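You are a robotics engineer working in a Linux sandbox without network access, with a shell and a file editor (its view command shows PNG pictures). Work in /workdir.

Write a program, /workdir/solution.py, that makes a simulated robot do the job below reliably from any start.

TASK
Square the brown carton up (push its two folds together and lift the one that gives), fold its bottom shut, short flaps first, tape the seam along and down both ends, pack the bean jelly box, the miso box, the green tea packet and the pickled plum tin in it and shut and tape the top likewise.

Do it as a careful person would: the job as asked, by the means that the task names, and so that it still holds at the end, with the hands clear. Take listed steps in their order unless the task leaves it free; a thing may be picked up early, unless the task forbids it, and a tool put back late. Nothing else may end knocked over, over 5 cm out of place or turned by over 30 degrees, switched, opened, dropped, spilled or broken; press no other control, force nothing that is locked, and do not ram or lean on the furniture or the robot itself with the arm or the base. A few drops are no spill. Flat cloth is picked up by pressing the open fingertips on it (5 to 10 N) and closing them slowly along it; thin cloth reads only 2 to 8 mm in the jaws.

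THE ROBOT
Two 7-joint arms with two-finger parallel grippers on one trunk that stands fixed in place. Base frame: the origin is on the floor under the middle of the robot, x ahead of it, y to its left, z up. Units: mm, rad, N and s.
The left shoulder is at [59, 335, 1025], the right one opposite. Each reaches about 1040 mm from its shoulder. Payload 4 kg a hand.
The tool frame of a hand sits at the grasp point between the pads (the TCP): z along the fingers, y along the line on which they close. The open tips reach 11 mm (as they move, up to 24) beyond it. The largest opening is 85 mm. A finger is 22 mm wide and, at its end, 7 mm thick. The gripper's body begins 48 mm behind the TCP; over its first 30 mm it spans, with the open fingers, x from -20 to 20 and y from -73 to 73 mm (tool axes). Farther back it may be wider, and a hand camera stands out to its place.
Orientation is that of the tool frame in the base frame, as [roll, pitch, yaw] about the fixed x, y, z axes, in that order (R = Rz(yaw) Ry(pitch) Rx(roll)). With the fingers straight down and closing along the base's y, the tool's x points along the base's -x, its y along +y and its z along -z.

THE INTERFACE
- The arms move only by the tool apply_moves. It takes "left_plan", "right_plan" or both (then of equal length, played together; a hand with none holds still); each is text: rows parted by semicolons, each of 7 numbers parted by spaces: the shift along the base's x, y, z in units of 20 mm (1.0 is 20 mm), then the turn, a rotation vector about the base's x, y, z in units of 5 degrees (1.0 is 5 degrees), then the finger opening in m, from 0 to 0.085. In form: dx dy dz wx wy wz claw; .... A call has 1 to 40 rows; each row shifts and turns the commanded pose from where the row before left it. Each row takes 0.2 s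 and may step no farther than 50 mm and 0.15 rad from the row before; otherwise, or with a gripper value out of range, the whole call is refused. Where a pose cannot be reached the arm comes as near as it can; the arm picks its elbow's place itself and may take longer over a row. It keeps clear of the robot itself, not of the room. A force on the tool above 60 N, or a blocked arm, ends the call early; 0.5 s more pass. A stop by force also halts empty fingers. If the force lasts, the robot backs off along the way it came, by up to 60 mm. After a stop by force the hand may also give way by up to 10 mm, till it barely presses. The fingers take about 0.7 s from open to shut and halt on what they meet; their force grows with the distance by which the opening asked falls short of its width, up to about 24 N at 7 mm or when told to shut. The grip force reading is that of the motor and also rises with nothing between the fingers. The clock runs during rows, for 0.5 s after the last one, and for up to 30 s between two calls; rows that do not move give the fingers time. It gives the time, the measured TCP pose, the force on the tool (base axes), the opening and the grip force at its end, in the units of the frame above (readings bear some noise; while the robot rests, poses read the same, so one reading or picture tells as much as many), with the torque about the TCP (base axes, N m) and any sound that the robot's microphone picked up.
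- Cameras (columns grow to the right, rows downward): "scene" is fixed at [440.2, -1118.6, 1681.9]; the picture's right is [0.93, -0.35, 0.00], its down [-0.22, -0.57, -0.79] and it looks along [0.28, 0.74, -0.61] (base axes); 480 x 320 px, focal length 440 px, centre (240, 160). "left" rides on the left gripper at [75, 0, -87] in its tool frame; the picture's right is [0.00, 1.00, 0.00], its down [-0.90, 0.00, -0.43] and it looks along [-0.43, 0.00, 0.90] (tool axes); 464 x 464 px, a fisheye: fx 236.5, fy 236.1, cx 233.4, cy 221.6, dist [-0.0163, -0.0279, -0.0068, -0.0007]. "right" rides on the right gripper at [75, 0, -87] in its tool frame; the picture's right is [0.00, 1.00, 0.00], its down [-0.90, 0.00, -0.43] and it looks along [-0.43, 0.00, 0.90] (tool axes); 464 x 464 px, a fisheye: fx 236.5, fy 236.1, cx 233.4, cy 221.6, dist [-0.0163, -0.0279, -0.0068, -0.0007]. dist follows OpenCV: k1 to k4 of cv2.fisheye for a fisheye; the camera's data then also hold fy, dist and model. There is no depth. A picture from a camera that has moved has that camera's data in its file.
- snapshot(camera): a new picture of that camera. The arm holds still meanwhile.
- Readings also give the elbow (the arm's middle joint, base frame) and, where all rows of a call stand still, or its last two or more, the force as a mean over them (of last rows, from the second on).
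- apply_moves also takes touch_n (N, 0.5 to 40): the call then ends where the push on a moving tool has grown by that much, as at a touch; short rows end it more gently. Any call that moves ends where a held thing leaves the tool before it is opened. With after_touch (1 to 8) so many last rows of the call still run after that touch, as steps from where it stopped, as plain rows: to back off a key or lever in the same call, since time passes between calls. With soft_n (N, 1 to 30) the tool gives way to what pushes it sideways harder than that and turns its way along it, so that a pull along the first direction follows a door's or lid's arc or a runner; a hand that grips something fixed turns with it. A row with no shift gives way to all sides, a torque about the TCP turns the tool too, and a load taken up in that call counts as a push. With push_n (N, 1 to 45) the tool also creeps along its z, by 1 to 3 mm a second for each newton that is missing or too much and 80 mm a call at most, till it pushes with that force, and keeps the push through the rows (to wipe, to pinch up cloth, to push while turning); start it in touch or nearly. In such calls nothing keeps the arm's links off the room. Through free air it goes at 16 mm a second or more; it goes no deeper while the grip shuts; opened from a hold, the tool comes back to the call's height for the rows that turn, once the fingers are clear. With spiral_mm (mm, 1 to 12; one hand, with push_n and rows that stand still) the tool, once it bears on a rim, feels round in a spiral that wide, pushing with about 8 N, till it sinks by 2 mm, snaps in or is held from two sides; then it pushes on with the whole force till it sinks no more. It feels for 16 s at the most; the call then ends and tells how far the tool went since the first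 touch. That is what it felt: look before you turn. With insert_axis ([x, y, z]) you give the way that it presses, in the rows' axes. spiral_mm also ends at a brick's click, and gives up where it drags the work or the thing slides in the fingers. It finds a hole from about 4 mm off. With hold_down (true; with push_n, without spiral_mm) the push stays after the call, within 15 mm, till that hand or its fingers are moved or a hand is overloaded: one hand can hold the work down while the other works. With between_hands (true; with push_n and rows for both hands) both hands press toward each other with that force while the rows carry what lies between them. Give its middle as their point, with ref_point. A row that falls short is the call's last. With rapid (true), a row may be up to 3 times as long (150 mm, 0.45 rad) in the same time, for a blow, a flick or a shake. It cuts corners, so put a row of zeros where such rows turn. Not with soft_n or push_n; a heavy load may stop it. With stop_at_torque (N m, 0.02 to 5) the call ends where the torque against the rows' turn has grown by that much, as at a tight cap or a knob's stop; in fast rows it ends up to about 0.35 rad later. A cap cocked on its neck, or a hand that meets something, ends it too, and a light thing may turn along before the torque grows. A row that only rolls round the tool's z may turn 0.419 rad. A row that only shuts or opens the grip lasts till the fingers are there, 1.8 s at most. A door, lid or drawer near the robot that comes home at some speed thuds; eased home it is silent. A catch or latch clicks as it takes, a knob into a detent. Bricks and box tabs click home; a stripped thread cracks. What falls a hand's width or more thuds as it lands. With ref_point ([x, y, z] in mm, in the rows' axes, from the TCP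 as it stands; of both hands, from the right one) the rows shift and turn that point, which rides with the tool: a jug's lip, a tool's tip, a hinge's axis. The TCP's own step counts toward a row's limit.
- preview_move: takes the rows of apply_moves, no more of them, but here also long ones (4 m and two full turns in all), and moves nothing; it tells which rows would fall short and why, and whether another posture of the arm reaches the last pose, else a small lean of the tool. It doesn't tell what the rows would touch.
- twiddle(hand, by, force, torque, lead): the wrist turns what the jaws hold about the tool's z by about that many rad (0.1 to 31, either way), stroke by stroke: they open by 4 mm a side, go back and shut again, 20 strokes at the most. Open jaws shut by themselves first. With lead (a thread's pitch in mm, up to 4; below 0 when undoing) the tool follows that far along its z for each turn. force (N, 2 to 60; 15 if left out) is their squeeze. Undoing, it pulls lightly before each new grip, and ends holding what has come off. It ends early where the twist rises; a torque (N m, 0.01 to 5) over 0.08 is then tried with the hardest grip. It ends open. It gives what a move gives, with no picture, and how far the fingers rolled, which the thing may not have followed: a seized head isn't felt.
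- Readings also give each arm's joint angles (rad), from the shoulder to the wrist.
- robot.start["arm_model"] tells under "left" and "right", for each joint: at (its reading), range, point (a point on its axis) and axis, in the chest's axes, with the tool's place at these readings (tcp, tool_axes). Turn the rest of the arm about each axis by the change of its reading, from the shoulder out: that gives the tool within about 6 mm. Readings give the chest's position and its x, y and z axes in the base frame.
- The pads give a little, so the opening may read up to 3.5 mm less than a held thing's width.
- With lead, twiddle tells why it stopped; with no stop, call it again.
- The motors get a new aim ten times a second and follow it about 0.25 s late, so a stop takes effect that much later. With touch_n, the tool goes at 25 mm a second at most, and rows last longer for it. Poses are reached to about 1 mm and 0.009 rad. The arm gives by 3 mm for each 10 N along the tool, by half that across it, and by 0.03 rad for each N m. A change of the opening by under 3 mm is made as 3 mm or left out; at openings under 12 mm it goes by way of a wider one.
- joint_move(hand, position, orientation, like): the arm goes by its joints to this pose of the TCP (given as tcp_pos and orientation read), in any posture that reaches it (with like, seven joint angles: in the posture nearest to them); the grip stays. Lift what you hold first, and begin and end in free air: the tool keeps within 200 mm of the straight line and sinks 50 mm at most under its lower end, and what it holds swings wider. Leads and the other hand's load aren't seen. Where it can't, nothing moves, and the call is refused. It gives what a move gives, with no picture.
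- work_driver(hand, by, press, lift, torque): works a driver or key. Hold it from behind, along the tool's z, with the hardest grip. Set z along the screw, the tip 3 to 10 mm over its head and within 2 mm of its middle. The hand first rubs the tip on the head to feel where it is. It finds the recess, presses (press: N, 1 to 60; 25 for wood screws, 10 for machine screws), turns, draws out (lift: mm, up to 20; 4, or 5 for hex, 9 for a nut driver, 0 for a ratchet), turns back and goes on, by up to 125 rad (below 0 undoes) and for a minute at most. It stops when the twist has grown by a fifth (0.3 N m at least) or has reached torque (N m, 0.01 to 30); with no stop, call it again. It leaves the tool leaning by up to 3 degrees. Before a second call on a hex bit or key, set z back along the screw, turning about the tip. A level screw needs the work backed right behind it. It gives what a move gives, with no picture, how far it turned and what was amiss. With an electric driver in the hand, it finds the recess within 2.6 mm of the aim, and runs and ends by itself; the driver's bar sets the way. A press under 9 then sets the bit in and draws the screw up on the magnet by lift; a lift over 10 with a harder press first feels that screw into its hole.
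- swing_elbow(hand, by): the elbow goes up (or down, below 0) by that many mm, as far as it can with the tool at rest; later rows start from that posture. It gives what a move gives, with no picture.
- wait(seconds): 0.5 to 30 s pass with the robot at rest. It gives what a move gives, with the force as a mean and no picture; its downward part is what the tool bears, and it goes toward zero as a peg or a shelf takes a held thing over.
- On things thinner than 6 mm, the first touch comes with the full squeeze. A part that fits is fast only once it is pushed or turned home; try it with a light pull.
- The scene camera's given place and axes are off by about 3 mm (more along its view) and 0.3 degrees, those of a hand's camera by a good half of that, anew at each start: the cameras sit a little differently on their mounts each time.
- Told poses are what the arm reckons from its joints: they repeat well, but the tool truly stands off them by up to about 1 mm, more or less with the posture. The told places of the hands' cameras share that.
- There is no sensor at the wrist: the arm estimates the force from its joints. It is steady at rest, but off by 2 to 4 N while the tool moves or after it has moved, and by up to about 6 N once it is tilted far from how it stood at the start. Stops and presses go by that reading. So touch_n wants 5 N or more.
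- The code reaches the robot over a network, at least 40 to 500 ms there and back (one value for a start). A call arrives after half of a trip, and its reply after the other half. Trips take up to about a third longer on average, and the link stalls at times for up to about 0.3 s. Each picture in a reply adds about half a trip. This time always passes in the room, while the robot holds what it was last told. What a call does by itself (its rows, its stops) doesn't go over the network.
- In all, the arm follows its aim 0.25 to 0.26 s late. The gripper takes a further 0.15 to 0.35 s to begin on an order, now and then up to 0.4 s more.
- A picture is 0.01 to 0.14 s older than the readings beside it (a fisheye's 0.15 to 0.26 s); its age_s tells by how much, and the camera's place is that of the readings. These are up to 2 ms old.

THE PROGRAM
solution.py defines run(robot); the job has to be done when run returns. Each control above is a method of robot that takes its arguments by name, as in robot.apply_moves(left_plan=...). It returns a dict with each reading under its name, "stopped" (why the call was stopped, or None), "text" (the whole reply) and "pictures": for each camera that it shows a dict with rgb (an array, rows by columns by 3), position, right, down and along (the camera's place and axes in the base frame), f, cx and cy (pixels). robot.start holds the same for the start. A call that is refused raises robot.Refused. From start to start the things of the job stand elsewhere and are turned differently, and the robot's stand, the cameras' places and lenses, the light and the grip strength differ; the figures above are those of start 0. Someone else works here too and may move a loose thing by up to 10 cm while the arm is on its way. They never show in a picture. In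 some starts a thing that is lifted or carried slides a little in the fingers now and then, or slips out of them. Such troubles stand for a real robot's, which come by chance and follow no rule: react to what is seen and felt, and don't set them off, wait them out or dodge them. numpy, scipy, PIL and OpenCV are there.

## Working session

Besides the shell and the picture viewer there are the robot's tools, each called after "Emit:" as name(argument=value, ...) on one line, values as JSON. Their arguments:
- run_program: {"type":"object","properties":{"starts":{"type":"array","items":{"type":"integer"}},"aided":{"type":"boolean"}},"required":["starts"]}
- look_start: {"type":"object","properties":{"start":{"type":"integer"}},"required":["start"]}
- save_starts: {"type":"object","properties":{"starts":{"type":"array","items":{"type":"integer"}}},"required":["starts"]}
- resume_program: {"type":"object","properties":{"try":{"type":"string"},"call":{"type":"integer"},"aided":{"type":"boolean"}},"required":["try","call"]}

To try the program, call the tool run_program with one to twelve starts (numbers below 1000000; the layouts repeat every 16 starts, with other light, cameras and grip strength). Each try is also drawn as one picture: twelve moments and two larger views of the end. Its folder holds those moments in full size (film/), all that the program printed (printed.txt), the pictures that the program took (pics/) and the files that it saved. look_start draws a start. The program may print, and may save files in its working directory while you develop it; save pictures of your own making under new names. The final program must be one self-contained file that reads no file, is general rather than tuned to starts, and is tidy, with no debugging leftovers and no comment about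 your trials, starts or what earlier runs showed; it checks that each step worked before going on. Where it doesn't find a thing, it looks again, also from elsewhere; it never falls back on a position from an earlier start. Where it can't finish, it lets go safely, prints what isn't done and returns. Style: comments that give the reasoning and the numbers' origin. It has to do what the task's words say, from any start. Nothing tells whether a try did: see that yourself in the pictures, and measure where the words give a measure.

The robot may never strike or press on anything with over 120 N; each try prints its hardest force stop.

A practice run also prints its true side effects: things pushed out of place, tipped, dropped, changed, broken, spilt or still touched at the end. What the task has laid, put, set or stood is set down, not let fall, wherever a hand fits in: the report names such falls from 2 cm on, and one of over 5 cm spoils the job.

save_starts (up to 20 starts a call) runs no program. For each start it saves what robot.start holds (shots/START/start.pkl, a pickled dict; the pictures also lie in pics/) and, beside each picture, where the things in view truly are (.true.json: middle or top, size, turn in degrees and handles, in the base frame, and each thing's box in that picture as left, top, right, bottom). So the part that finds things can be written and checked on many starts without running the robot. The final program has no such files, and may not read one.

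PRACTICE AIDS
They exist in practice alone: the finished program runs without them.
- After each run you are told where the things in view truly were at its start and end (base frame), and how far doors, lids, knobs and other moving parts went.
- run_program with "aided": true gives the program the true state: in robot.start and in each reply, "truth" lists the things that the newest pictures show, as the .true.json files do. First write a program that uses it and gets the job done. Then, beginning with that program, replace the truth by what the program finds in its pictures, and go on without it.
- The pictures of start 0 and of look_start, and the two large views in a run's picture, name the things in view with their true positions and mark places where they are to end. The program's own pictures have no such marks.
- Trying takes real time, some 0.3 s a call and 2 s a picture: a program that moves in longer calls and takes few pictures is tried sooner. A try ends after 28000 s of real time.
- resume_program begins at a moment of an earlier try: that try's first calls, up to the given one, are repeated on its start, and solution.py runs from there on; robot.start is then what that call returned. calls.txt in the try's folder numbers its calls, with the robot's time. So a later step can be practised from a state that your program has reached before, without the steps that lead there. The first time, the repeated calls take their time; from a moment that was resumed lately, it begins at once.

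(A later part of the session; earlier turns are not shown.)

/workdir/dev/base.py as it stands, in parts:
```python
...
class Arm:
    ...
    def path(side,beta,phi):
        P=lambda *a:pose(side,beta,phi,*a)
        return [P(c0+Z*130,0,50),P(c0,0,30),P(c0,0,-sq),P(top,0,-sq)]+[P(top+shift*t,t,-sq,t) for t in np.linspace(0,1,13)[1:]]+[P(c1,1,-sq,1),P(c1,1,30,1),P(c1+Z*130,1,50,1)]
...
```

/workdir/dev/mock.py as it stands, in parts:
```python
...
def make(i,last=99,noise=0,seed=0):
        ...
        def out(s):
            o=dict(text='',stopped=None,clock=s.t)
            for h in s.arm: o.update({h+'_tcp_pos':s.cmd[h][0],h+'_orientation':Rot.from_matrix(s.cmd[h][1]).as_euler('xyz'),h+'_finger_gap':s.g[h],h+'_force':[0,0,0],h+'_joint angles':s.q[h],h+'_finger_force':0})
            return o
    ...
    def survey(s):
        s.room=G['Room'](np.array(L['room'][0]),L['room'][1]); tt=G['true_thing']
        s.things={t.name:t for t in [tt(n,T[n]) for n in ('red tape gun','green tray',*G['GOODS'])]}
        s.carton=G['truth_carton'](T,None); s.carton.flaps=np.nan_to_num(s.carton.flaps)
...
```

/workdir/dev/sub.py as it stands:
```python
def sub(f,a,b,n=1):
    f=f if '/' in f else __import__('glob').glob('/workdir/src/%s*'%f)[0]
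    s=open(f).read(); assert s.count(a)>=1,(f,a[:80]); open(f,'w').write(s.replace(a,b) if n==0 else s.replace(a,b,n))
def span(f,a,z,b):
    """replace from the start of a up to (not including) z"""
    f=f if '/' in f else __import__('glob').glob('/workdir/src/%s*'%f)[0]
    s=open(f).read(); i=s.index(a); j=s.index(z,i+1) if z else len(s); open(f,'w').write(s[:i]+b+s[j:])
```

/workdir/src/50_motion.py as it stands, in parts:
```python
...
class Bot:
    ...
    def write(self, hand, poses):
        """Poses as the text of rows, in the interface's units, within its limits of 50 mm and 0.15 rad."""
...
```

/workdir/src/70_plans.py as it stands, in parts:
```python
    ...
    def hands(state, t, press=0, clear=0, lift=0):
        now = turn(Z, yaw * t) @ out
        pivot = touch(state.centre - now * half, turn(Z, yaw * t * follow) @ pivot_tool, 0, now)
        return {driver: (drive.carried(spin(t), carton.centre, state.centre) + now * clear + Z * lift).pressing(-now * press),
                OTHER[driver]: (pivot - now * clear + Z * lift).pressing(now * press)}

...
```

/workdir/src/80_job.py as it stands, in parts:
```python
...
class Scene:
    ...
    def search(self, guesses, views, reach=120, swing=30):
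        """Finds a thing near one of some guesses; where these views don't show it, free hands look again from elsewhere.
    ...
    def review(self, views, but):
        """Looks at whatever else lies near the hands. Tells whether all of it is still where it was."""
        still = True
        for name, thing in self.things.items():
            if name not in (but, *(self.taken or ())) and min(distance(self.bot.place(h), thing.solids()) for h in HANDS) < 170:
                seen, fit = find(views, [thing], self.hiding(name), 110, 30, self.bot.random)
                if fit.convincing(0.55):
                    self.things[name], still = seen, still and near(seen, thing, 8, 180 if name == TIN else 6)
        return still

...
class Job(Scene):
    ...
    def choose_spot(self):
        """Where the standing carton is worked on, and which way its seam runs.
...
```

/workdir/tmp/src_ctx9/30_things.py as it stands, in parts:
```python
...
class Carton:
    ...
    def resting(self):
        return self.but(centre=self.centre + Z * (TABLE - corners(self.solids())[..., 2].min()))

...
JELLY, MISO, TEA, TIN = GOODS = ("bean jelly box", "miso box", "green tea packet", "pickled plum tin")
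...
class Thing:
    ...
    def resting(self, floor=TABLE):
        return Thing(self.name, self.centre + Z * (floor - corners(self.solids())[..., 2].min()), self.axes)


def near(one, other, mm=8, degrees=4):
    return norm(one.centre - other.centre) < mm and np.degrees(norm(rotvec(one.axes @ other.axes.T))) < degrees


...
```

```bash
cd /workdir && cat > tmp/e1.py <<'E'
import sys; sys.path.insert(0,'dev')
from sub import *
sub('80','''        """Looks at whatever else lies near the hands. Tells whether all of it is still where it was."""''','''        """Looks at whatever else lies near the hands. Tells whether all of it is still where it was, within what plans allow."""''')
sub('80','near(seen, thing, 8, 180 if name == TIN else 6)','near(seen, thing, 14, 180 if name == TIN else 10)')
E
python3 tmp/e1.py; cat tmp/x_look.py; cat > dev/spots.py <<'E'
"""plan scores for steps 5..7 at given spots: spots.py name 'python list of (layout,x,y,seam,seed)' (x None = own choice)"""
import sys,os; sys.path.insert(0,'/workdir/dev'); os.environ['STAND']='1'
from mock import *
def one(a):
    i,x,y,seam,seed=a[:5]; last=a[5] if len(a)>5 else 7; G,r=make(i,99); t=time.time(); job=G['Job'](r); job.bot.random=np.random.default_rng(seed); job.survey(); job.choose_spot()
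    if x is not None: job.spot,job.seam=np.array([x,y,740.]),seam
    job.carton=G['Carton'](job.spot,G['turn'](G['Z'],job.seam),90).resting(); out=[]; draws=''
    try:
        for k,f in ((5,job.fold_three),(6,job.fold_last),(7,job.tape)):
            if k>last: break
            f()
            if k==5:
                p=next(iter(job.folds.values())); hp=next(iter(job.folds)); ho=G['OTHER'][hp]
                draws=hp[0]+' '+' '.join('%.2f'%d[p.best[hp]] for d in p.draws[:6])+' | '+' '.join('%.2f'%d[p.best[ho]] for d in p.draws[6:9])
    except G['Trouble'] as e: out.append(str(e))
    L=G['LOG']; sc=[l.split()[1][0]+l.split()[3][0]+re.search(r'=(\d\.\d\d)',l).group(1)+('*' if l.count(' 0.')+l.count(' -')+l.count(' reach')+l.count(' 1.')>1 else '') for l in L if l.startswith(' plan')]
    why=[l.strip()[5:150] for l in L if 'why' in l]
    return '%2d %4.0f %4.0f %3.0f s%d | %s %s | %s (%.0fs)'%(i,*job.spot[:2],job.seam,seed,' '.join(sc),' '.join(out),draws,time.time()-t)+''.join('\n        '+w for w in why[-2:])
if __name__=='__main__':
    from multiprocessing import Pool
    with open('/workdir/tmp/%s.txt'%sys.argv[1],'w') as f:
        for s in Pool(2).imap(one,eval(sys.argv[2])): f.write(s+'\n'); f.flush()
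E
python3 dev/build.py --extra tmp/x_look.py; cp -r src tmp/src_ctx10a; (nohup python3 dev/spots.py sp1 "[(i,None,0,0,s) for s in (1,2) for i in (11,3,10,13,8,12,0,4,9)]+[(3,x,y,a,1) for x,y in ((368,-570),(340,-598),(308,-626)) for a in (-12,-21,-30)]" > tmp/sp1.err 2>&1 &) ; sleep 100; cat tmp/sp1.txt tmp/sp1.err
```

```text
def look_end(self,hand='left',sign=-1):
    b=self.bot; c=self.carton; far=c.axes[:,0]*sign; S=self.around(); az=bearing(far)
    b.begin(best_plan(b,'look',[(plan_look,b,hand,c.centre+far*110+Z*15,S,0,(200,300),(az-55,az+55),(35,75))]),S); snap(self,hand); log('   end picture',b.n)
def tape_looks(self):
    try: look_end(self)
    except NoWay: pass
    snap(self,'scene'); log('      ##',flaps_text(self.bot.cur))
AFTER[8]=AFTER[18]=tape_looks
11  652  250 -30 s1 | fs0.57* fs1.00 fl0.37* fl1.00 st1.00 tt1.00 ts1.00  | r 1.00 0.60 0.67 0.24 1.00 0.75 | 0.89 0.05 0.71 (58s)
        0.57 l reach start0 ; 0.57 l still fold6 link7 ; 0.84 l fold12 [   0    0 -165] s13
        0.37 apart fold14 [   0    0 -205]-[  58   34 -152] ; 0.95 l catch3 [ -7 -46   7] s22
 3  367 -573 -21 s1 | fs1.00 fs1.00 fl0.78 fl1.00 tt1.00 ts0.89  | l 1.00 0.11 0.91 0.39 0.36 0.51 | 0.71 0.48 0.00 (30s)
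10  607  222 -30 s1 | fs1.00 fs1.00 fl0.95* fl1.00 st1.00 tt1.00 ts1.00  | r 1.00 0.36 0.90 0.87 0.69 0.93 | 0.42 0.60 0.64 (38s)
13  628  200 -30 s1 | fs0.50* fs1.00 fl0.96* fl1.00 st1.00 tt1.00 ts1.00  | r 0.88 0.52 0.70 0.23 1.00 1.00 | 0.43 0.61 0.61 (31s)
        0.50 l still fold6 link7 ; 0.51 l reach start0
 8  349 -516 -12 s1 | fs1.00 fs1.00 fl0.97 fl1.00 tt1.00 ts0.92  | l 1.00 0.20 0.94 0.57 0.00 0.47 | 0.88 0.00 1.00 (20s)
```

Emit:
run_program(starts=[302,125,312], aided=true)

```text
start 302: the program ran to its end; ended at 1126 s after 431 calls; force stops 0; side effects: none; picture: runs/060_start302/film.png
truly, at the start (base frame, mm): bean jelly box middle [737.0, 140.0, 758.0], turned -94.0 degrees; brown carton inside top [639.0, -112.0, 818.0], turned -93.0 degrees; miso box middle [662.0, 185.0, 764.0], turned -94.0 degrees; green tea packet middle [580.0, 191.0, 762.0], turned -94.0 degrees; pickled plum tin middle [612.0, 92.0, 765.0], turned -94.0 degrees; green tray middle [655.0, 146.0, 747.0], turned -94.0 degrees; brown carton back bottom flap middle [588.0, -260.0, 751.0], turned to 0.0 degrees (shut 90.0, open 0.0); brown carton front bottom flap middle [595.0, -110.0, 742.0], turned to 0.0 degrees (shut 90.0, open 0.0); brown carton left bottom flap middle [601.0, -75.0, 748.0], turned to 0.0 degrees (shut 90.0, open 0.0); brown carton right bottom flap middle [590.0, -295.0, 744.0], turned to -0.0 degrees (shut 90.0, open 0.0); brown carton back wall middle [676.0, -264.0, 751.0], turned to 178.0 degrees (shut 90.0, open 0.0); brown carton left wall middle [686.0, -79.0, 748.0], turned to 2.0 degrees (shut 90.0, open 0.0); brown carton back top flap middle [765.0, -269.0, 751.0], turned to 0.0 degrees (shut 90.0, open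 0.0); brown carton front top flap middle [773.0, -119.0, 742.0], turned to 0.0 degrees (shut 90.0, open 0.0); brown carton left top flap middle [770.0, -84.0, 748.0], turned to 0.0 degrees (shut 90.0, open 0.0); red tape gun middle [716.0, -436.0, 769.0], turned -3.0 degrees
truly, at the end (base frame, mm): brown carton middle [560.0, -193.0, 792.0], turned 135.0 degrees; red tape gun middle [710.0, -436.0, 769.0], turned -4.0 degrees; brown carton right top flap middle [561.0, -85.0, 839.0], turned to 90.0 degrees (shut 90.0, open 0.0); brown carton right wall middle [533.0, -58.0, 792.0], turned to 88.5 degrees (shut 90.0, open 0.0); brown carton back top flap middle [639.0, -108.0, 843.0], turned to 90.3 degrees (shut 90.0, open 0.0); brown carton front top flap middle [587.0, -166.0, 843.0], turned to 90.2 degrees (shut 90.0, open 0.0); brown carton back wall middle [665.0, -81.0, 792.0], turned to 91.5 degrees (shut 90.0, open 0.0); brown carton left wall middle [693.0, -215.0, 792.0], turned to 88.5 degrees (shut 90.0, open 0.0); brown carton left top flap middle [665.0, -189.0, 839.0], turned to 90.0 degrees (shut 90.0, open 0.0); green tray middle [656.0, 146.0, 747.0], turned -94.0 degrees; yellow t-shirt middle [885.0, -708.0, 772.0], its own corners (two of the hem, then the upper outer ends) [[879.0, -629.0, 741.0], [888.0, -702.0, 741.0], [786.0, -757.0, 741.0], [961.0, -654.0, 741.0]], the middle of its top edge [861.0, -792.0, 745.0], 20% lying open
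truly, parts that move: brown carton back bottom flap turns from 90 (shut) to 0 (open) degrees: 0 at the start, 0 to 90.3 on the way, 90 at the end; brown carton front bottom flap turns from 90 (shut) to 0 (open) degrees: 0 at the start, 0 to 90.3 on the way, 90 at the end; brown carton left bottom flap turns from 90 (shut) to 0 (open) degrees: 0 at the start, -0.2 to 117.2 on the way, 89.7 at the end; brown carton right bottom flap turns from 90 (shut) to 0 (open) degrees: -0 at the start, -0 to 115.8 on the way, 89.7 at the end; brown carton back wall turns from 90 (shut) to 0 (open) degrees: 178 at the start, 45 to 178 on the way, 91.5 at the end; brown carton left wall turns from 90 (shut) to 0 (open) degrees: 2 at the start, 2 to 135 on the way, 88.5 at the end; brown carton back top flap turns from 90 (shut) to 0 (open) degrees: 0 at the start, -1 to 90.5 on the way, 90.3 at the end; brown carton front top flap turns from 90 (shut) to 0 (open) degrees: 0 at the start, -0.6 to 90.3 on the way, 90.2 at the end

start 125: the program ran to its end; ended at 609 s after 234 calls; force stops 0; side effects: none; picture: runs/060_start125/film.png
truly, at the start (base frame, mm): brown carton middle [626.0, 336.0, 742.0], turned -45.0 degrees; bean jelly box middle [489.0, 560.0, 758.0], turned -45.0 degrees; brown carton inside top [594.0, 304.0, 818.0], turned -45.0 degrees; miso box middle [406.0, 533.0, 764.0], turned -45.0 degrees; green tea packet middle [348.0, 475.0, 762.0], turned -45.0 degrees; pickled plum tin middle [443.0, 434.0, 765.0], turned -45.0 degrees; green tray middle [431.0, 502.0, 747.0], turned -45.0 degrees; tea towel middle [539.0, 727.0, 757.0], its own corners [[476.0, 845.0, 741.0], [522.0, 759.0, 741.0], [527.0, 585.0, 741.0], [652.0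, 761.0, 741.0]], 30% lying open; brown carton left top flap middle [661.0, 421.0, 748.0], turned to 0.0 degrees (shut 90.0, open 0.0); brown carton left wall middle [601.0, 361.0, 748.0], turned to 2.0 degrees (shut 90.0, open 0.0); brown carton front top flap middle [689.0, 399.0, 742.0], turned to 0.0 degrees (shut 90.0, open 0.0); brown carton left bottom flap middle [541.0, 301.0, 748.0], turned to 0.0 degrees (shut 90.0, open 0.0); brown carton front bottom flap middle [563.0, 273.0, 742.0], turned to 0.0 degrees (shut 90.0, open 0.0)
truly, at the end (base frame, mm): brown carton middle [576.0, 167.0, 866.0], turned -35.0 degrees; bean jelly box middle [489.0, 560.0, 758.0], turned -45.0 degrees; brown carton inside top [620.0, 229.0, 911.0], turned -35.0 degrees; miso box middle [406.0, 533.0, 764.0], turned -45.0 degrees; green tea packet middle [348.0, 475.0, 762.0], turned -45.0 degrees; pickled plum tin middle [443.0, 434.0, 765.0], turned -45.0 degrees; red tape gun middle [926.0, 87.0, 769.0], turned 46.0 degrees; brown carton right wall middle [711.0, 165.0, 866.0], turned to 90.0 degrees (shut 90.0, open 0.0); brown carton back bottom flap middle [647.0, 268.0, 940.0], turned to 52.5 degrees (shut 90.0, open 0.0); brown carton left bottom flap middle [560.0, 272.0, 915.0], turned to 87.2 degrees (shut 90.0, open 0.0); brown carton right top flap middle [711.0, 165.0, 782.0], turned to -0.0 degrees (shut 90.0, open 0.0); brown carton front bottom flap middle [593.0, 192.0, 940.0], turned to 52.6 degrees (shut 90.0, open 0.0); brown carton right bottom flap middle [680.0, 187.0, 915.0], turned to 87.2 degrees (shut 90.0, open 0.0); brown carton left wall middle [529.0, 295.0, 866.0], turned to 90.0 degrees (shut 90.0, open 0.0); brown carton back wall middle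 [665.0, 292.0, 866.0], turned to 90.0 degrees (shut 90.0, open 0.0); brown carton front top flap middle [576.0, 167.0, 778.0], turned to 0.1 degrees (shut 90.0, open 0.0)
truly, parts that move: brown carton left top flap turns from 90 (shut) to 0 (open) degrees: 0 at the start, 0 to 0 on the way, -0 at the end; brown carton left wall turns from 90 (shut) to 0 (open) degrees: 2 at the start, 2 to 135 on the way, 90 at the end; brown carton front top flap turns from 90 (shut) to 0 (open) degrees: 0 at the start, 0 to 3.4 on the way, 0.1 at the end; brown carton left bottom flap turns from 90 (shut) to 0 (open) degrees: 0 at the start, 0 to 117.2 on the way, 87.2 at the end; brown carton front bottom flap turns from 90 (shut) to 0 (open) degrees: 0 at the start, 0 to 90.6 on the way, 52.6 at the end; brown carton right bottom flap turns from 90 (shut) to 0 (open) degrees: -0 at the start, -0 to 117 on the way, 87.2 at the end; brown carton back bottom flap turns from 90 (shut) to 0 (open) degrees: 0 at the start, 0 to 90.3 on the way, 52.5 at the end; brown carton back wall turns from 90 (shut) to 0 (open) degrees: 178 at the start, 45 to 178 on the way, 90 at the end

start 312: the program ran to its end; ended at 1436 s after 494 calls; force stops 0; side effects: none; picture: runs/060_start312/film.png
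truly, at the start (base frame, mm): bean jelly box middle [666.0, -284.0, 758.0], turned -57.0 degrees; brown carton inside top [398.0, -538.0, 818.0], turned -159.0 degrees; miso box middle [579.0, -293.0, 764.0], turned -57.0 degrees; green tea packet middle [510.0, -338.0, 762.0], turned -57.0 degrees; pickled plum tin middle [594.0, -398.0, 765.0], turned -57.0 degrees; brown carton left wall middle [447.0, -567.0, 748.0], turned to 2.0 degrees (shut 90.0, open 0.0); brown carton left bottom flap middle [416.0, -488.0, 748.0], turned to 0.0 degrees (shut 90.0, open 0.0); brown carton left top flap middle [478.0, -646.0, 748.0], turned to 0.0 degrees (shut 90.0, open 0.0); brown carton front bottom flap middle [382.0, -497.0, 742.0], turned to 0.0 degrees (shut 90.0, open 0.0); brown carton front top flap middle [447.0, -663.0, 742.0], turned to 0.0 degrees (shut 90.0, open 0.0); brown carton back wall middle [275.0, -635.0, 751.0], turned to 178.0 degrees (shut 90.0, open 0.0); brown carton back bottom flap middle [242.0, -552.0, 751.0], turned to 0.0 degrees (shut 90.0, open 0.0); brown carton back top flap middle [307.0, -717.0, 751.0], turned to 0.0 degrees (shut 90.0, open 0.0); green tray middle [598.0, -329.0, 747.0], turned -57.0 degrees; brown carton right bottom flap middle [211.0, -569.0, 744.0], turned to -0.0 degrees (shut 90.0, open 0.0); tea towel middle [763.0, -504.0, 757.0], its own corners [[880.0, -440.0, 741.0], [794.0, -486.0, 741.0], [620.0, -492.0, 741.0], [796.0, -617.0, 741.0]], 30% lying open
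truly, at the end (base frame, mm): brown carton middle [366.0, -433.0, 792.0], turned -13.0 degrees; red tape gun middle [161.0, -834.0, 769.0], turned -51.0 degrees; brown carton left wall middle [240.0, -484.0, 792.0], turned to 89.9 degrees (shut 90.0, open 0.0); brown carton left top flap middle [277.0, -492.0, 839.0], turned to 90.0 degrees (shut 90.0, open 0.0); brown carton front top flap middle [358.0, -470.0, 843.0], turned to 90.3 degrees (shut 90.0, open 0.0); brown carton back top flap middle [341.0, -546.0, 843.0], turned to 90.1 degrees (shut 90.0, open 0.0); brown carton back wall middle [333.0, -583.0, 792.0], turned to 90.1 degrees (shut 90.0, open 0.0); yellow t-shirt middle [90.0, -1162.0, 772.0], its own corners (two of the hem, then the upper outer ends) [[142.0, -1102.0, 741.0], [97.0, -1159.0, 741.0], [-14.0, -1126.0, 741.0], [182.0, -1177.0, 741.0]], the middle of its top edge [14.0, -1204.0, 745.0], 20% lying open; green tray middle [618.0, -310.0, 747.0], turned -54.0 degrees
truly, parts that move: brown carton left wall turns from 90 (shut) to 0 (open) degrees: 2 at the start, 2 to 135.1 on the way, 89.9 at the end; brown carton left bottom flap turns from 90 (shut) to 0 (open) degrees: 0 at the start, 0 to 117 on the way, 89.7 at the end; brown carton left top flap turns from 90 (shut) to 0 (open) degrees: 0 at the start, 0 to 99.2 on the way, 90 at the end; brown carton front bottom flap turns from 90 (shut) to 0 (open) degrees: 0 at the start, -0.1 to 90.5 on the way, 90 at the end; brown carton front top flap turns from 90 (shut) to 0 (open) degrees: 0 at the start, -1.7 to 90.3 on the way, 90.3 at the end; brown carton back wall turns from 90 (shut) to 0 (open) degrees: 178 at the start, 45 to 178 on the way, 90.1 at the end; brown carton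 back bottom flap turns from 90 (shut) to 0 (open) degrees: 0 at the start, 0 to 90.4 on the way, 90 at the end; brown carton back top flap turns from 90 (shut) to 0 (open) degrees: 0 at the start, 0 to 90.3 on the way, 90.1 at the end
```

```bash
cd /workdir; cat tmp/sp1.txt tmp/sp1.err | cut -c1-170 | tail -n +9; awk '/^== [0-9]/{on=($2>=6)} on' runs/060_start125/log.txt | cut -c1-200 | head -70
```

```text
12  331 -540 -18 s1 | fs1.00 fs1.00 no way to fold a long flap |  (28s)
        -0.21 apart hold43 link7-link0 ; 0.49 l reach fold13 ; 0.59 l ease turn27[ 1.1  1.  -0.4  1.2  1.3  0.2 -0.8]
        -1.18 apart fold12 link7-link1 ; 0.76 l reach fold13 ; 0.98 r catch3 [-7 46  7] s22
 0  611 -116 -42 s1 | fs1.00 fs1.00 fl0.97 fl1.00 tt1.00 ts1.00  | l 0.71 0.07 0.48 0.05 0.02 0.29 | 0.36 0.64 0.53 (10s)
 4  609  -13 -30 s1 | fs1.00 fs1.00 fl0.98 fl1.00 tt1.00 ts1.00  | l 0.62 0.22 0.82 0.44 0.05 0.18 | 0.24 0.67 0.78 (9s)
 9  607 -156 -48 s1 | fs1.00 fs0.98 fl0.97 fl1.00 tt1.00 ts1.00  | l 0.82 0.20 0.97 0.42 0.07 0.74 | 0.28 0.65 0.61 (14s)
11  652  250 -30 s2 |  no way to fold a short flap |  (2s)
        0.08 l still fold2 link5 ; 0.08 l reach start0 ; 0.40 l fold12 [ 70 -12 -90] s19
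        -1.13 l fold9 [ -7 -25 -27] s13 ; -0.73 l still fold2 link5 ; 0.22 l reach start0
 3  367 -573 -21 s2 | fs1.00 fs1.00 fl0.84 fl1.00 tt1.00 ts0.89  | l 1.00 0.11 0.30 0.62 0.21 0.33 | 0.63 0.45 0.00 (15s)
10  607  222 -30 s2 | fs0.77 fs1.00 fl0.99* fl1.00 st1.00 tt1.00 ts1.00  | r 0.79 0.58 0.57 0.03 0.97 0.13 | 0.26 0.68 0.82 (30s)
13  628  200 -30 s2 |  no way to fold a short flap |  (3s)
        0.14 l reach start0 ; 0.20 l still fold2 link5
        -0.27 l leave12 [  87   12 -107] s22 ; -0.18 l ease fold7[ 0.5  0.7  0.2  1.2  0.3  1.  -3.1] ; -0.17 l still fold2 link5
 8  349 -516 -12 s2 | fs1.00 fs1.00 fl0.96 fl1.00 tt1.00 ts0.91  | l 0.97 0.23 1.00 0.35 0.50 0.44 | 0.42 0.62 0.72 (26s)
12  331 -540 -18 s2 | fs0.99 fs1.00 fl0.90 fl1.00 tt1.00 ts0.69  | l 0.85 0.17 1.00 0.27 0.60 1.00 | 0.60 0.54 1.00 (83s)
        0.69 r ease down50[-2.8  1.6 -1.8  2.   0.2  1.7 -0.8] ; 0.75 l ease brace24[ 1.1  0.9 -0.2  1.2  0.4  0.2 -0.2]
 0  611 -116 -42 s2 | fs1.00 fs1.00 fl0.95 fl1.00 tt1.00 ts1.00  | l 1.00 0.00 0.67 0.00 0.14 0.90 | 0.43 0.60 0.61 (55s)
 4  609  -13 -30 s2 | fs1.00 fs1.00 fl0.97 fl1.00 tt1.00 ts1.00  | l 0.74 0.25 0.40 0.87 0.04 0.85 | 0.37 0.64 0.65 (17s)
 9  607 -156 -48 s2 | fs1.00 fs1.00 fl0.95 fl1.00 tt1.00 ts1.00  | l 0.55 0.22 0.92 0.55 0.20 1.00 | 0.39 0.61 0.86 (14s)
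 3  368 -570 -12 s1 | fs1.00 fs1.00 no way to fold a long flap |  (16s)
        -6.41 l ease turn37[ 1.2  1.8  0.6 -1.   0.2  1.3  5.5] ; -3.11 apart fold12 link7-link0 ; -1.11 l hold43 link7 s10
        -1.10 apart fold14 link7-link0 ; -0.02 l reach fold13 ; 0.23 l catch3 link3 s7
 3  368 -570 -21 s1 | fs1.00 fs1.00 fl0.97 fl1.00 tt1.00 ts0.90  | l 1.00 0.12 0.28 0.42 0.02 0.99 | 0.56 0.00 1.00 (70s)
 3  368 -570 -30 s1 | fs1.00 fs1.00 fl0.95 fl1.00 tt1.00 no way to tape the seam | l 0.98 0.12 0.33 0.52 0.44 0.63 | 0.47 0.60 0.51 (52s)
        0.08 r down50 [-77   0 -45] s10 ; 0.13 l let go63 link3 s1 ; 0.31 r reach start0
 3  340 -598 -12 s1 | fs1.00 fs1.00 no way to fold a long flap |  (14s)
        -6.45 l ease turn37[ 1.6  1.9 -0.3 -1.  -2.5 -1.1 -0.2] ; -2.71 apart fold11 link7-link0 ; -2.17 l fold16 link6 s10
        -2.86 apart fold13 link7-link0 ; -0.84 l reach fold13 ; -0.81 l ease spread41[ 1.5  1.5 -0.6 -0.1  1.   1.1  2.6]
 3  340 -598 -21 s1 | fs1.00 fs1.00 no way to fold a long flap |  (23s)
        0.10 l reach fold14 ; 0.14 l ease fold13[ 1.3  1.3 -0.8  0.4  1.5  1.   3. ] ; 0.22 apart fold14 link7-link0
        0.13 l reach spread42 ; 0.14 l fold16 link7 s10 ; 0.27 apart fold13 link7-link0
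 3  340 -598 -30 s1 | fs1.00 fs1.00 fl0.89 fl1.00 tt1.00 ts0.74  | l 1.00 0.09 0.29 0.00 0.00 0.78 | 0.62 0.06 1.00 (27s)
 3  308 -626 -12 s1 | fs1.00 fs1.00 no way to fold a long flap |  (17s)
        right reach 500 ; left reach 0
        right reach 500 ; left reach 0
 3  308 -626 -21 s1 | fs1.00 fs0.97 no way to fold a long flap |  (18s)
        -2.90 apart fold13 link7-link0 ; -1.70 l spread42 link7 s10 ; -0.62 l reach fold13
        -5.38 l ease turn32[ 1.2  1.7  1.  -0.8 -0.3  1.1 -1.8] ; -2.82 apart fold13 link7-link0 ; -0.87 l reach fold14
 3  308 -626 -30 s1 | fs0.96 fs1.00 no way to fold a long flap |  (35s)
        0.29 l reach fold14 ; 0.29 l fold16 link7 s10 ; 0.39 l ease turn36[1.4 1.1 0.  0.9 0.4 0.1 2.6]
        0.19 l reach fold13 ; 0.29 l ease turn37[ 1.3  1.1 -0.1  0.8  0.3  0.3  2.9] ; 0.35 apart fold14 link7-link0
== 6 fold its last flap  call 101  t=368
 plan fold a long flap =1.00 1.00 1s ['l az101 ln62']
  108   384 fold      L e[-2 -2  3] F[-2 -4  6] g0 
  109   385 press     L e[-2 -2 11] F[-4 -1 20] g0 
  110   389 turn      L e[ 2 -2  8] F[ 5 -1 12] g0 
  111   392 spread+ho L e[ 1 -1 13] F[-3  4 28] g64 
   see_carton carton call 114 moved 4mm 3deg err [ 0 -4  0] 3deg skew 90.7/88.7 0.46/73/21.5
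== 7 tape the bottom  call 114  t=394
 plan slide the tape gun =1.00 1.00 1s ['r az-134 ln36']
  120   410 hover     R e[0 0 0] F[0 1 1] g50 
  122   415 on        R e[0 0 0] F[0 0 2] g50 
  124   419 slide     R e[1 0 1] F[3 1 2] g22 
 plan take the tape gun =1.00 1.00 1s ['r az-134 ln30']
  129   429 hover     R e[0 0 1] F[ 0 -1 -1] g50 
  131   434 on        R e[0 1 0] F[1 0 1] g50 
  133   438 up        R e[-1  0  0] F[ 1  1 -5] g22 
   grip call 134 place [-50.5 -18.    0.6] slant 50 stayed False centre err [-1.  0. -1.]
 plan tape the seam =1.00 1.00 2s ['r az-142 ln58', 'l az104 ln49']
   REFUSED joint_move it found no way there; nothing moved right [0.21, 1.12, -0.56, 0.67, -0.62, 0.44, 0.46] [0.16, 1.09, -0.98, 0.7, -1.91, -0.47, 0.44]
   REFUSED joint_move it found no way there; nothing moved right [0.59, 0.98, 0.58, 0.74, -1.2, 0.46, -1.46] [0.28, 1.05, -0.61, 0.72, -2.06, -0.43, -0.14]
   REFUSED joint_move it found no way there; nothing moved right [0.69, 1.06, 0.77, 0.76, -1.24, 0.42, -2.01] [0.32, 1.08, -0.53, 0.73, -2.06, -0.43, -0.34]
   REFUSED joint_move it found no way there; nothing moved right [0.71, 1.12, 0.83, 0.76, -1.25, 0.43, -2.19] [0.32, 1.09, -0.51, 0.73, -2.06, -0.43, -0.4]
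   REFUSED joint_move it found no way there; nothing moved right [0.71, 1.13, 0.82, 0.75, -1.24, 0.44, -2.25] [0.32, 1.1, -0.51, 0.73, -2.06, -0.43, -0.42]
   REFUSED joint_move it found no way there; nothing moved right [0.73, 1.13, 0.87, 0.76, -1.18, 0.46, -2.35] [0.32, 1.1, -0.52, 0.73, -2.06, -0.43, -0.42]
   REFUSED joint_move it found no way there; nothing moved right [0.71, 1.14, 0.85, 0.75, -1.26, 0.45, -2.27] [0.32, 1.1, -0.5, 0.73, -2.07, -0.42, -0.42]
FAILED 7 tape the bottom call 146 NoWay('no free way for the arms') 
PRINT As I went to tape the bottom: no free way for the arms.
== 7 tape the bottom  call 146  t=472 AGAIN
 plan tape the seam =1.00 1.00 2s ['r az-146 ln61', 'l az102 ln54']
   REFUSED joint_move it found no way there; nothing moved right [0.73, 1.14, 0.89, 0.76, -1.22, 0.46, -2.35] [0.32, 1.1, -0.53, 0.75, -2.02, -0.42, -0.44]
   REFUSED joint_move it found no way there; nothing moved right [0.74, 1.14, 0.88, 0.78, -1.23, 0.46, -2.31] [0.32, 1.1, -0.54, 0.75, -2.02, -0.42, -0.43]
   REFUSED joint_move it found no way there; nothing moved right [0.74, 1.13, 0.85, 0.78, -1.21, 0.46, -2.31] [0.32, 1.1, -0.55, 0.75, -2.02, -0.43, -0.43]
   REFUSED joint_move it found no way there; nothing moved right [0.74, 1.12, 0.84, 0.78, -1.2, 0.46, -2.31] [0.32, 1.1, -0.55, 0.75, -2.01, -0.43, -0.43]
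   REFUSED joint_move it found no way there; nothing moved right [0.73, 1.13, 0.81, 0.77, -1.26, 0.43, -2.22] [0.32, 1.1, -0.54, 0.75, -2.02, -0.42, -0.43]
   REFUSED joint_move it found no way there; nothing moved right [0.75, 1.13, 0.85, 0.79, -1.21, 0.45, -2.3] [0.32, 1.1, -0.55, 0.76, -2.02, -0.43, -0.43]
   REFUSED joint_move it found no way there; nothing moved right [0.75, 1.13, 0.86, 0.78, -1.2, 0.46, -2.31] [0.32, 1.1, -0.54, 0.75, -2.01, -0.42, -0.43]
FAILED 7 tape the bottom call 154 NoWay('no free way for the arms') 
PRINT As I went to tape the bottom: no free way for the arms.
== 7 tape the bottom  call 154  t=494 AGAIN
 plan tape the seam =1.00 1.00 2s ['r az-143 ln59', 'l az100 ln48']
   REFUSED joint_move it found no way there; nothing moved right [0.75, 1.13, 0.87, 0.79, -1.24, 0.46, -2.29] [0.33, 1.1, -0.52, 0.74, -2.06, -0.43, -0.41]
   REFUSED joint_move it found no way there; nothing moved right [0.73, 1.14, 0.82, 0.77, -1.26, 0.44, -2.24] [0.33, 1.1, -0.51, 0.74, -2.06, -0.42, -0.42]
   REFUSED joint_move it found no way there; nothing moved right [0.72, 1.14, 0.82, 0.76, -1.25, 0.44, -2.26] [0.32, 1.1, -0.52, 0.73, -2.05, -0.43, -0.43]
   REFUSED joint_move it found no way there; nothing moved right [0.72, 1.14, 0.84, 0.76, -1.26, 0.44, -2.27] [0.32, 1.1, -0.52, 0.74, -2.05, -0.43, -0.42]
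   REFUSED joint_move it found no way there; nothing moved right [0.72, 1.14, 0.81, 0.76, -1.25, 0.43, -2.26] [0.32, 1.1, -0.52, 0.74, -2.05, -0.43, -0.43]
   REFUSED joint_move it found no way there; nothing moved right [0.72, 1.14, 0.82, 0.76, -1.25, 0.43, -2.25] [0.32, 1.1, -0.52, 0.74, -2.05, -0.43, -0.42]
   REFUSED joint_move it found no way there; nothing moved right [0.71, 1.13, 0.8, 0.76, -1.23, 0.42, -2.26] [0.32, 1.1, -0.52, 0.74, -2.05, -0.43, -0.42]
FAILED 7 tape the bottom call 167 NoWay('no free way for the arms') 
PRINT As I went to tape the bottom: no free way for the arms.
== 7 tape the bottom  call 167  t=523 AGAIN
 plan tape the seam =1.00 1.00 2s ['r az-147 ln63', 'l az106 ln49']
   REFUSED joint_move it found no way there; nothing moved right [0.7, 1.13, 0.78, 0.76, -1.21, 0.42, -2.26] [0.3, 1.1, -0.61, 0.75, -2.06, -0.46, -0.35]
   REFUSED joint_move it found no way there; nothing moved right [0.7, 1.1, 0.72, 0.78, -1.18, 0.44, -2.23] [0.29, 1.09, -0.63, 0.76, -2.04, -0.46, -0.34]
   REFUSED joint_move it found no way there; nothing moved right [0.71, 1.09, 0.76, 0.78, -1.25, 0.46, -2.18] [0.3, 1.09, -0.61, 0.76, -2.07, -0.45, -0.32]
   REFUSED joint_move it found no way there; nothing moved right [0.71, 1.09, 0.74, 0.79, -1.22, 0.45, -2.19] [0.3, 1.09, -0.62, 0.76, -2.06, -0.45, -0.32]
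   REFUSED joint_move it found no way there; nothing moved right [0.73, 1.1, 0.77, 0.79, -1.26, 0.45, -2.17] [0.3, 1.09, -0.62, 0.76, -2.06, -0.46, -0.32]
   REFUSED joint_move it found no way there; nothing moved right [0.72, 1.09, 0.75, 0.79, -1.22, 0.45, -2.18] [0.3, 1.09, -0.62, 0.76, -2.06, -0.46, -0.32]
   REFUSED joint_move it found no way there; nothing moved right [0.73, 1.1, 0.79, 0.78, -1.25, 0.47, -2.2] [0.3, 1.09, -0.62, 0.76, -2.06, -0.45, -0.33]
FAILED 7 tape the bottom call 181 NoWay('no free way for the arms') 
PRINT As I went to tape the bottom: no free way for the arms.
  183   558           L e[0 0 0] F[0 1 1] g62 stopped in row 3 (left hand): the held thing left the tool
   grip call 184 place [-50.3 -18.   -0.3] slant 50 stayed True centre err [0. 2. 1.]
 plan put the tape gun back =1.00 1.00 1s ['r az-134 ln40']
   grip call 190 place [-49.6 -18.    2.5] slant 49 stayed False centre err [-1.  1. -2.]
 plan put the tape gun back =1.00 1.00 1s ['r az-134 ln40']
   grip call 192 place [-49.5 -18.    3.4] slant 49 stayed True centre err [-1. -1. -1.]
 plan slide the tape gun =1.00 1.00 1s ['r az-134 ln33']
  200   596 hover     R e[ 0  0 -1] F[ 2 -1  2] g50 
  202   601 on        R e[0 0 0] F[0 0 0] g50 
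  204   606 slide     R e[-1  0  0] F[-1 -1  1] g22 
```

```bash
cd /workdir && grep -m3 joint_move runs/060_start125/calls.txt | cut -c1-400; grep -h "REFUSED" runs/0[3-6]*/log.txt | sed 's/ right .*//; s/ left .*//' | sort | uniq -c; grep -h " jm " runs/0[3-6]*/log.txt | wc -l; ls runs/060_start125 | head -20 | tr '\n' ' '
```

```text
1 4.3 s joint_move
2 7.5 s joint_move
6 41.8 s joint_move
     83    REFUSED joint_move it found no way there; nothing moved
22
calls.txt film film.png log.txt pics printed.txt shot003.pkl shot004.pkl shot009.pkl shot010.pkl shot012.pkl shot013.pkl shot024.pkl shot025.pkl shot029.pkl shot030.pkl shot036.pkl shot037.pkl shot044.pkl shot045.pkl 
```

```bash
cd /workdir && awk '/^== [0-9]/{on=($2>=5)} on' runs/060_start302/log.txt | grep -v "^ plan\|hover" | cut -c1-170 | head -150
```

```text
== 5 fold the bottom's short flaps and a long one  call 73  t=218
   82   246 fold      R e[1 0 1] F[0 0 4] g0 
   see_flaps carton call 86 moved 1mm 0deg err [-1  2  0] 0deg skew 90.4/91.2 0.60/202/81.9
   91   275 fold      R e[1 1 1] F[0 0 5] g0 
   see_flaps carton call 95 moved 1mm 0deg err [-1  3  0] 0deg skew 90.4/91.7 flaps [[0, 0, 0, 0], [0, 70, 0, 54]]/[[0, 0, 1, 0], [0, 69, 0, 70]] 0.60/158/75.3
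   see_carton carton call 105 moved 2mm 1deg err [-1  1  0] 1deg skew 92.6/91.7 flaps [[0, 0, 0, 0], [0, 70, 0, 54]]/[[0, 0, 1, 0], [0, 69, 0, 70]] 0.53/119/40.3
  106   319 over      R e[0 0 0] F[1 0 1] g85 
  107   323 catch+spa R e[0 1 1] F[0 1 5] g85 
   see_carton carton call 109 moved 12mm 1deg err [-1  1  0] 0deg skew 93.0/92.1 0.67/86/28.4
  111   333 fold      L e[-1 -2  6] F[2 1 7] g0 
  112   334 press     L e[ 1 -1 11] F[ 3  2 12] g0 
  113   336 withdraw  R e[-1  0  0] F[0 0 1] g85 
  114   340 turn      L e[ 3 -1  8] F[5 0 8] g0 
== 6 fold its last flap  call 114  t=340
  120   354 fold      R e[2 1 4] F[3 2 6] g0 
  121   355 press     R e[ 2  1 13] F[-1  2 20] g0 
  122   358 spread+ho L e[ 1  0 12] F[ 2  5 16] g63 
== 7 tape the bottom  call 125  t=361
  132   379 on        R e[1 0 0] F[1 0 3] g50 
  134   384 up        R e[1 0 0] F[ 2 -1 -2] g22 
   grip call 135 place [-51.7 -18.    2.3] slant 53 stayed False centre err [ 0.  1. -2.]
   grip call 139 place [-55.4 -18.    4.7] slant 53 stayed True centre err [ 4.  1. -4.]
  140   405           R e[ 3 -6  2] F[ 6 -3 -1] g22 heard: rip
  141   406           R e[ 3 -6  2] F[ 6 -3 -1] g22 
  142   407           R e[ 3 -6  1] F[ 5 -4 -3] g22 heard: rip
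  143   408           R e[ 3 -5  1] F[ 6 -4 -3] g22 
  144   409           R e[ 3 -5  1] F[ 6 -3 -3] g22 heard: rip
  145   410           R e[ 2 -5  1] F[ 6 -4 -2] g22 
  147   421 on        R e[0 1 5] F[3 0 7] g22 L e[ 0 -2 12] F[ 2  4 16] g63 heard: rip, rip, rip, ripheard: rip
  148   423 make way  R e[0 1 5] F[ 4 -1  6] g22 L e[ 0 -1  0] F[1 2 2] g0 
  149   425 brace     R e[0 1 5] F[ 4 -1  6] g22 L e[ 0  0 12] F[ 0  5 17] g0 
  150   432 along     R e[ 1  1 -1] F[ 3 -1 -1] g22 L e[ 0  0 12] F[ 0  5 16] g0 heard: rip, rip, rip, rip
  151   434           R e[-1  3  0] F[-1  3 -2] g22 heard: rip
  152   435           R e[-2  3  0] F[-1  3 -2] g22 
  153   435           R e[-2  3  0] F[ 0  3 -2] g22 heard: rip
  154   436           R e[-3  3  0] F[-1  3 -1] g22 
  155   437           R e[-2  4  0] F[0 4 0] g22 
  156   438           R e[-3  4  0] F[-1  4 -1] g22 
  157   439           R e[-3  4 -1] F[-1  4 -2] g22 heard: rip
  158   440           R e[-3  4  0] F[-2  4 -2] g22 
  159   440           R e[-3  4  0] F[-2  5 -2] g22 
  160   444 cut       R e[-3  3 -1] F[-1  4 -4] g22 L e[ 2 -2 12] F[ 3  2 15] g0 heard: snap
  161   447 leave     R e[1 1 0] F[ 3  0 -2] g22 L e[ 2 -2 12] F[ 3  2 14] g0 
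  162   449 let go    R e[ 1  0 -1] F[ 3  0 -2] g22 L e[0 0 0] F[2 2 0] g0 
== 8 put the tape gun back and check the seam  call 162  t=449
   grip call 163 place [-56.1 -18.    7.8] slant 56 stayed False centre err [ 3.  2. -7.]
   grip call 169 place [-52.7 -18.    1.7] slant 52 stayed False centre err [-0.  1. -2.]
   grip call 171 place [-52.1 -18.    0.3] slant 51 stayed True centre err [-0.  1. -2.]
   see_carton carton call 178 moved 8mm 0deg err [1 5 0] 2deg skew 90.0/91.4 0.67/68/12.1
   see_flaps carton call 180 moved 3mm 2deg err [-1  3  0] 0deg skew 90.0/91.4 flaps [[0, 0, 0, 0], [90, 90, 78, 90]]/[[1, 0, 0, 0], [90, 90, 90, 90]] 0.67/68/12.1
   end picture 182
      ## lebofl=90 lewa=88.6 ribofl=90 babofl=90.3 frbofl=90.3
== 9 turn the carton over  call 183  t=496
  194   522 take      R e[-2 -4 -1] F[-4 -8  5] g60 L e[7 8 0] F[9 9 0] g0 
  195   528 turn      R e[-2 -4 -2] F[-6 -6 -1] g60 L e[7 8 1] F[10 10  0] g0 
  196   531 set       R e[1 0 1] F[1 2 1] g60 L e[-1 -1  0] F[2 2 1] g0 
   REFUSED joint_move it found no way there; nothing moved right [-0.76, 0.56, -0.48, 1.81, 2.22, -1.1, -1.88] [-0.61, 0.95, -0.36, 1.8, 1.56, -1.5, -1.74]
  210   563 take      R e[-3 -3 -1] F[-6 -7  5] g60 L e[6 8 0] F[8 8 0] g0 
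  211   569 turn      R e[-2 -2 -2] F[-6 -5 -2] g60 L e[8 8 1] F[10  9  1] g0 
  212   572 set       R e[0 0 0] F[ 2  1 -1] g60 L e[2 1 0] F[3 3 0] g0 
      unconvincing bean jelly box call 215 0.80/15/0.4 err [2 3 0] -1deg tilt 0
   see_carton carton call 215 moved 4mm 3deg err [-1  3  1] 2deg skew 89.2/91.4 0.80/38/4.0
== 10 put it in place  call 215  t=574
== 11 pack the bean jelly box  call 215  t=574
      unconvincing bean jelly box call 219 0.64/14/2.2 err [2 3 0] -0deg tilt 0
   see_carton carton call 219 moved 3mm 4deg err [-2 -1  1] 2deg skew 91.0/88.6 0.69/49/4.1
      why: 0.54 l reach start0 ; 0.69 l near4 [ -7  53 -31] s24
      unconvincing miso box call 223 0.83/18/2.4 err [-2 -1  0] -1deg tilt 0
  228   618 lift      L e[0 0 0] F[ 2  1 -1] g38 
  229   624 carry     L e[ 0  1 -1] F[ 2  1 -2] g38 
   see_carton carton call 231 moved 1mm 0deg err [-2 -2  1] 2deg skew 91.5/88.6 0.46/73/26.0
  232   634 in        L e[ 0  0 -1] F[ 1  1 -1] g38 
== 12 pack the miso box  call 235  t=642
   see_carton carton call 238 moved 2mm 1deg err [-2 -3  1] 3deg skew 92.3/88.6 0.47/75/19.6
      why: 0.68 l leave31 [-42 -15 -93] s22 ; 0.71 l reach in25
  249   676 lift      L e[-1  1 -1] F[ 1  1 -2] g52 
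  250   682 carry     L e[0 0 0] F[ 0  2 -3] g52 
  253   692 in        L e[ 0  1 -1] F[ 1  1 -2] g52 
== 13 pack the green tea packet  call 256  t=700
  269   727 lift      L e[0 0 0] F[ 2  0 -1] g47 
  270   734 carry     L e[0 0 1] F[ 0  1 -1] g47 
  273   742 in        L e[0 0 0] F[2 0 0] g47 
== 14 pack the pickled plum tin  call 276  t=750
   see_carton carton call 279 moved 1mm 0deg err [0 0 1] 1deg skew 90.7/88.6 0.53/135/54.5
   SLIPPED at call 288 apply_moves stopped in row 4 (left hand): the held thing left the tool; the commanded pose is now the measured one {'left': (array([611.7,  95.5, 8
  288   777 lift      L e[0 0 0] F[ 1  0 -1] g33 
FAILED 14 pack the pickled plum tin call 288 Slipped('it slipped out of the fingers') 
PRINT As I went to pack the pickled plum tin: it slipped out of the fingers.
== 14 pack the pickled plum tin  call 290  t=779 AGAIN
  301   806 lift      L e[ 0  1 -1] F[2 0 0] g51 
  302   812 carry     L e[ 1  1 -1] F[1 1 0] g51 
   !!see_carton carton call 304 moved 3mm 4deg err [-2 -4  1] 4deg skew 93.3/88.6 0.50/89/18.6
  305   820 in        L e[ 0  1 -1] F[1 0 0] g51 
== 15 fold the top's short flaps and a long one  call 308  t=828
   see_carton carton call 313 moved 5mm 3deg err [-2  1  1] 0deg skew 89.5/88.6 0.45/112/47.0
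  315   846 fold      R e[0 0 1] F[-1  0  4] g0 
   !!see_flaps carton call 319 moved 0mm 0deg err [-5  7  1] 1deg skew 93.3/88.6 0.45/112/47.0
   see_carton carton call 323 moved 10mm 1deg err [0 0 1] 0deg skew 87.6/88.6 0.53/128/45.9
  331   893 fold      R e[0 0 0] F[2 1 2] g0 
   see_flaps carton call 335 moved 0mm 0deg err [0 1 1] 0deg skew 87.6/88.5 0.55/182/84.8
  342   924 over      R e[ 0  0 -1] F[0 0 1] g85 
  343   928 catch+spa R e[1 0 1] F[1 1 4] g86 
  347   938 fold      L e[-1 -2  4] F[2 0 6] g0 
  348   939 press     L e[-2 -3  9] F[-2  3 12] g0 
  349   942 withdraw  R e[ 0 -1  0] F[1 0 0] g85 
  350   945 turn      L e[ 3 -1  6] F[7 0 7] g0 
== 16 fold its last flap  call 350  t=945
  357   960 fold      R e[2 1 3] F[4 1 6] g0 
  358   961 press     R e[ 2  1 12] F[-2  0 20] g0 
  359   964 spread+ho L e[ 1  0 11] F[ 2  5 15] g63 
== 17 tape the top  call 362  t=967
      unconvincing tray call 367 0.43/2/0.0 err [24  0  0] -3deg tilt 0
      unconvincing tray call 369 0.00/0/0.0 err [  67 -157    0] 5deg tilt 0
  370   989 on        R e[0 0 0] F[2 0 2] g50 
  372   994 up        R e[-1 -1 -1] F[ 1  0 -3] g22 
   grip call 373 place [-51.6 -18.    0.5] slant 53 stayed False centre err [-1. -0. -2.]
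   REFUSED joint_move it found no way there; nothing moved right [-1.07, 0.45, -1.53, 1.42, -1.61, -0.43, -0.27] [-0.7, 0.8, -1.32, 1.16, -1.16, 0.42, -2.18]
   grip call 382 place [-55.7 -18.   -0.3] slant 50 stayed False centre err [ 2.  1. -2.]
   grip call 384 place [-56.3 -18.    2.8] slant 51 stayed True centre err [ 4.  1. -4.]
  385  1034           R e[ 3 -5  2] F[ 8 -3 -2] g22 heard: rip
  386  1035           R e[ 3 -4  2] F[ 7 -3 -2] g22 
  387  1036           R e[ 3 -5  1] F[ 8 -4 -4] g22 heard: rip
  388  1037           R e[ 3 -5  1] F[ 6 -4 -4] g22 
  389  1038           R e[ 3 -5  1] F[ 6 -2 -3] g22 heard: rip
  390  1039           R e[ 3 -5  3] F[ 7 -3 -2] g22 
  392  1048 on        R e[ 0 -1  3] F[ 3 -1  5] g22 L e[ 1  0 11] F[ 2  4 16] g63 heard: rip, rip, rip, rip, rip
  393  1050 make way  R e[ 0 -1  3] F[3 0 5] g22 L e[-1  0  0] F[3 1 0] g0 
  394  1052 brace     R e[ 0 -1  3] F[ 3 -1  5] g22 L e[-1  0 10] F[ 0  6 15] g0 
  396  1062 along     R e[0 0 1] F[ 4 -1 -1] g22 L e[ 0  0 10] F[ 0  6 16] g0 heard: rip, rip, rip, rip
      joints of right off plan by 0.28 [1.26, 0.54, -0.1, 2.21, -1.33, -1.1, -1.64] [1.47, 0.54, 0.17, 2.22, -1.33, -0.97, -1.68]
  397  1063           R e[-2  3  1] F[ 1  2 -1] g22 
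  398  1064           R e[-3  3  0] F[ 0  2 -1] g22 heard: rip
  399  1065           R e[-3  3  2] F[ 0  3 -1] g22 
  400  1065           R e[-3  3  1] F[ 0  3 -2] g22 heard: rip
  401  1066           R e[-3  3  1] F[-1  3 -1] g22 
  402  1067           R e[-3  4  1] F[-1  4 -1] g22 
  403  1068           R e[-3  4  1] F[-1  4 -1] g22 
  404  1068           R e[-3  3  1] F[-2  3  0] g22 
  405  1069           R e[-3  4  1] F[-1  4 -1] g22 heard: rip
  406  1073 cut       R e[-4  3  0] F[ 0  4 -2] g22 L e[ 0 -1 10] F[ 2  4 14] g0 heard: snap
      joints of right off plan by 0.27 [0.99, 0.39, -0.1, 2.29, -1.07, -0.78, -1.84] [1.26, 0.4, 0.17, 2.29, -1.1, -0.73, -1.88]
  407  1076 leave     R e[0 1 0] F[ 4  0 -2] g22 L e[ 0 -1 10] F[ 2  4 14] g0 
      joints of right off plan by 0.32 [1.04, 0.19, -0.13, 2.13, -1.56, -0.65, -1.38] [1.32, 0.19, 0.19, 2.15, -1.56, -0.59, -1.4]
  408  1078 let go    R e[0 1 0] F[ 4  0 -1] g22 L e[-1  0  0] F[3 2 0] g0 
      joints of right off plan by 0.32 [1.04, 0.19, -0.13, 2.13, -1.56, -0.65, -1.38] [1.32, 0.19, 0.19, 2.15, -1.56, -0.59, -1.4]
== 18 put the tape gun back and check the seam  call 408  t=1078
   grip call 409 place [-56.3 -18.    0.2] slant 51 stayed True centre err [ 3.  1. -4.]
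   grip call 417 place [-53.8 -18.   -1.4] slant 50 stayed True centre err [ 1.  1. -2.]
   see_flaps carton call 426 moved 0mm 0deg err [-1  3  1] 0deg skew 88.5/88.5 0.52/79/14.1
   end picture 428
```

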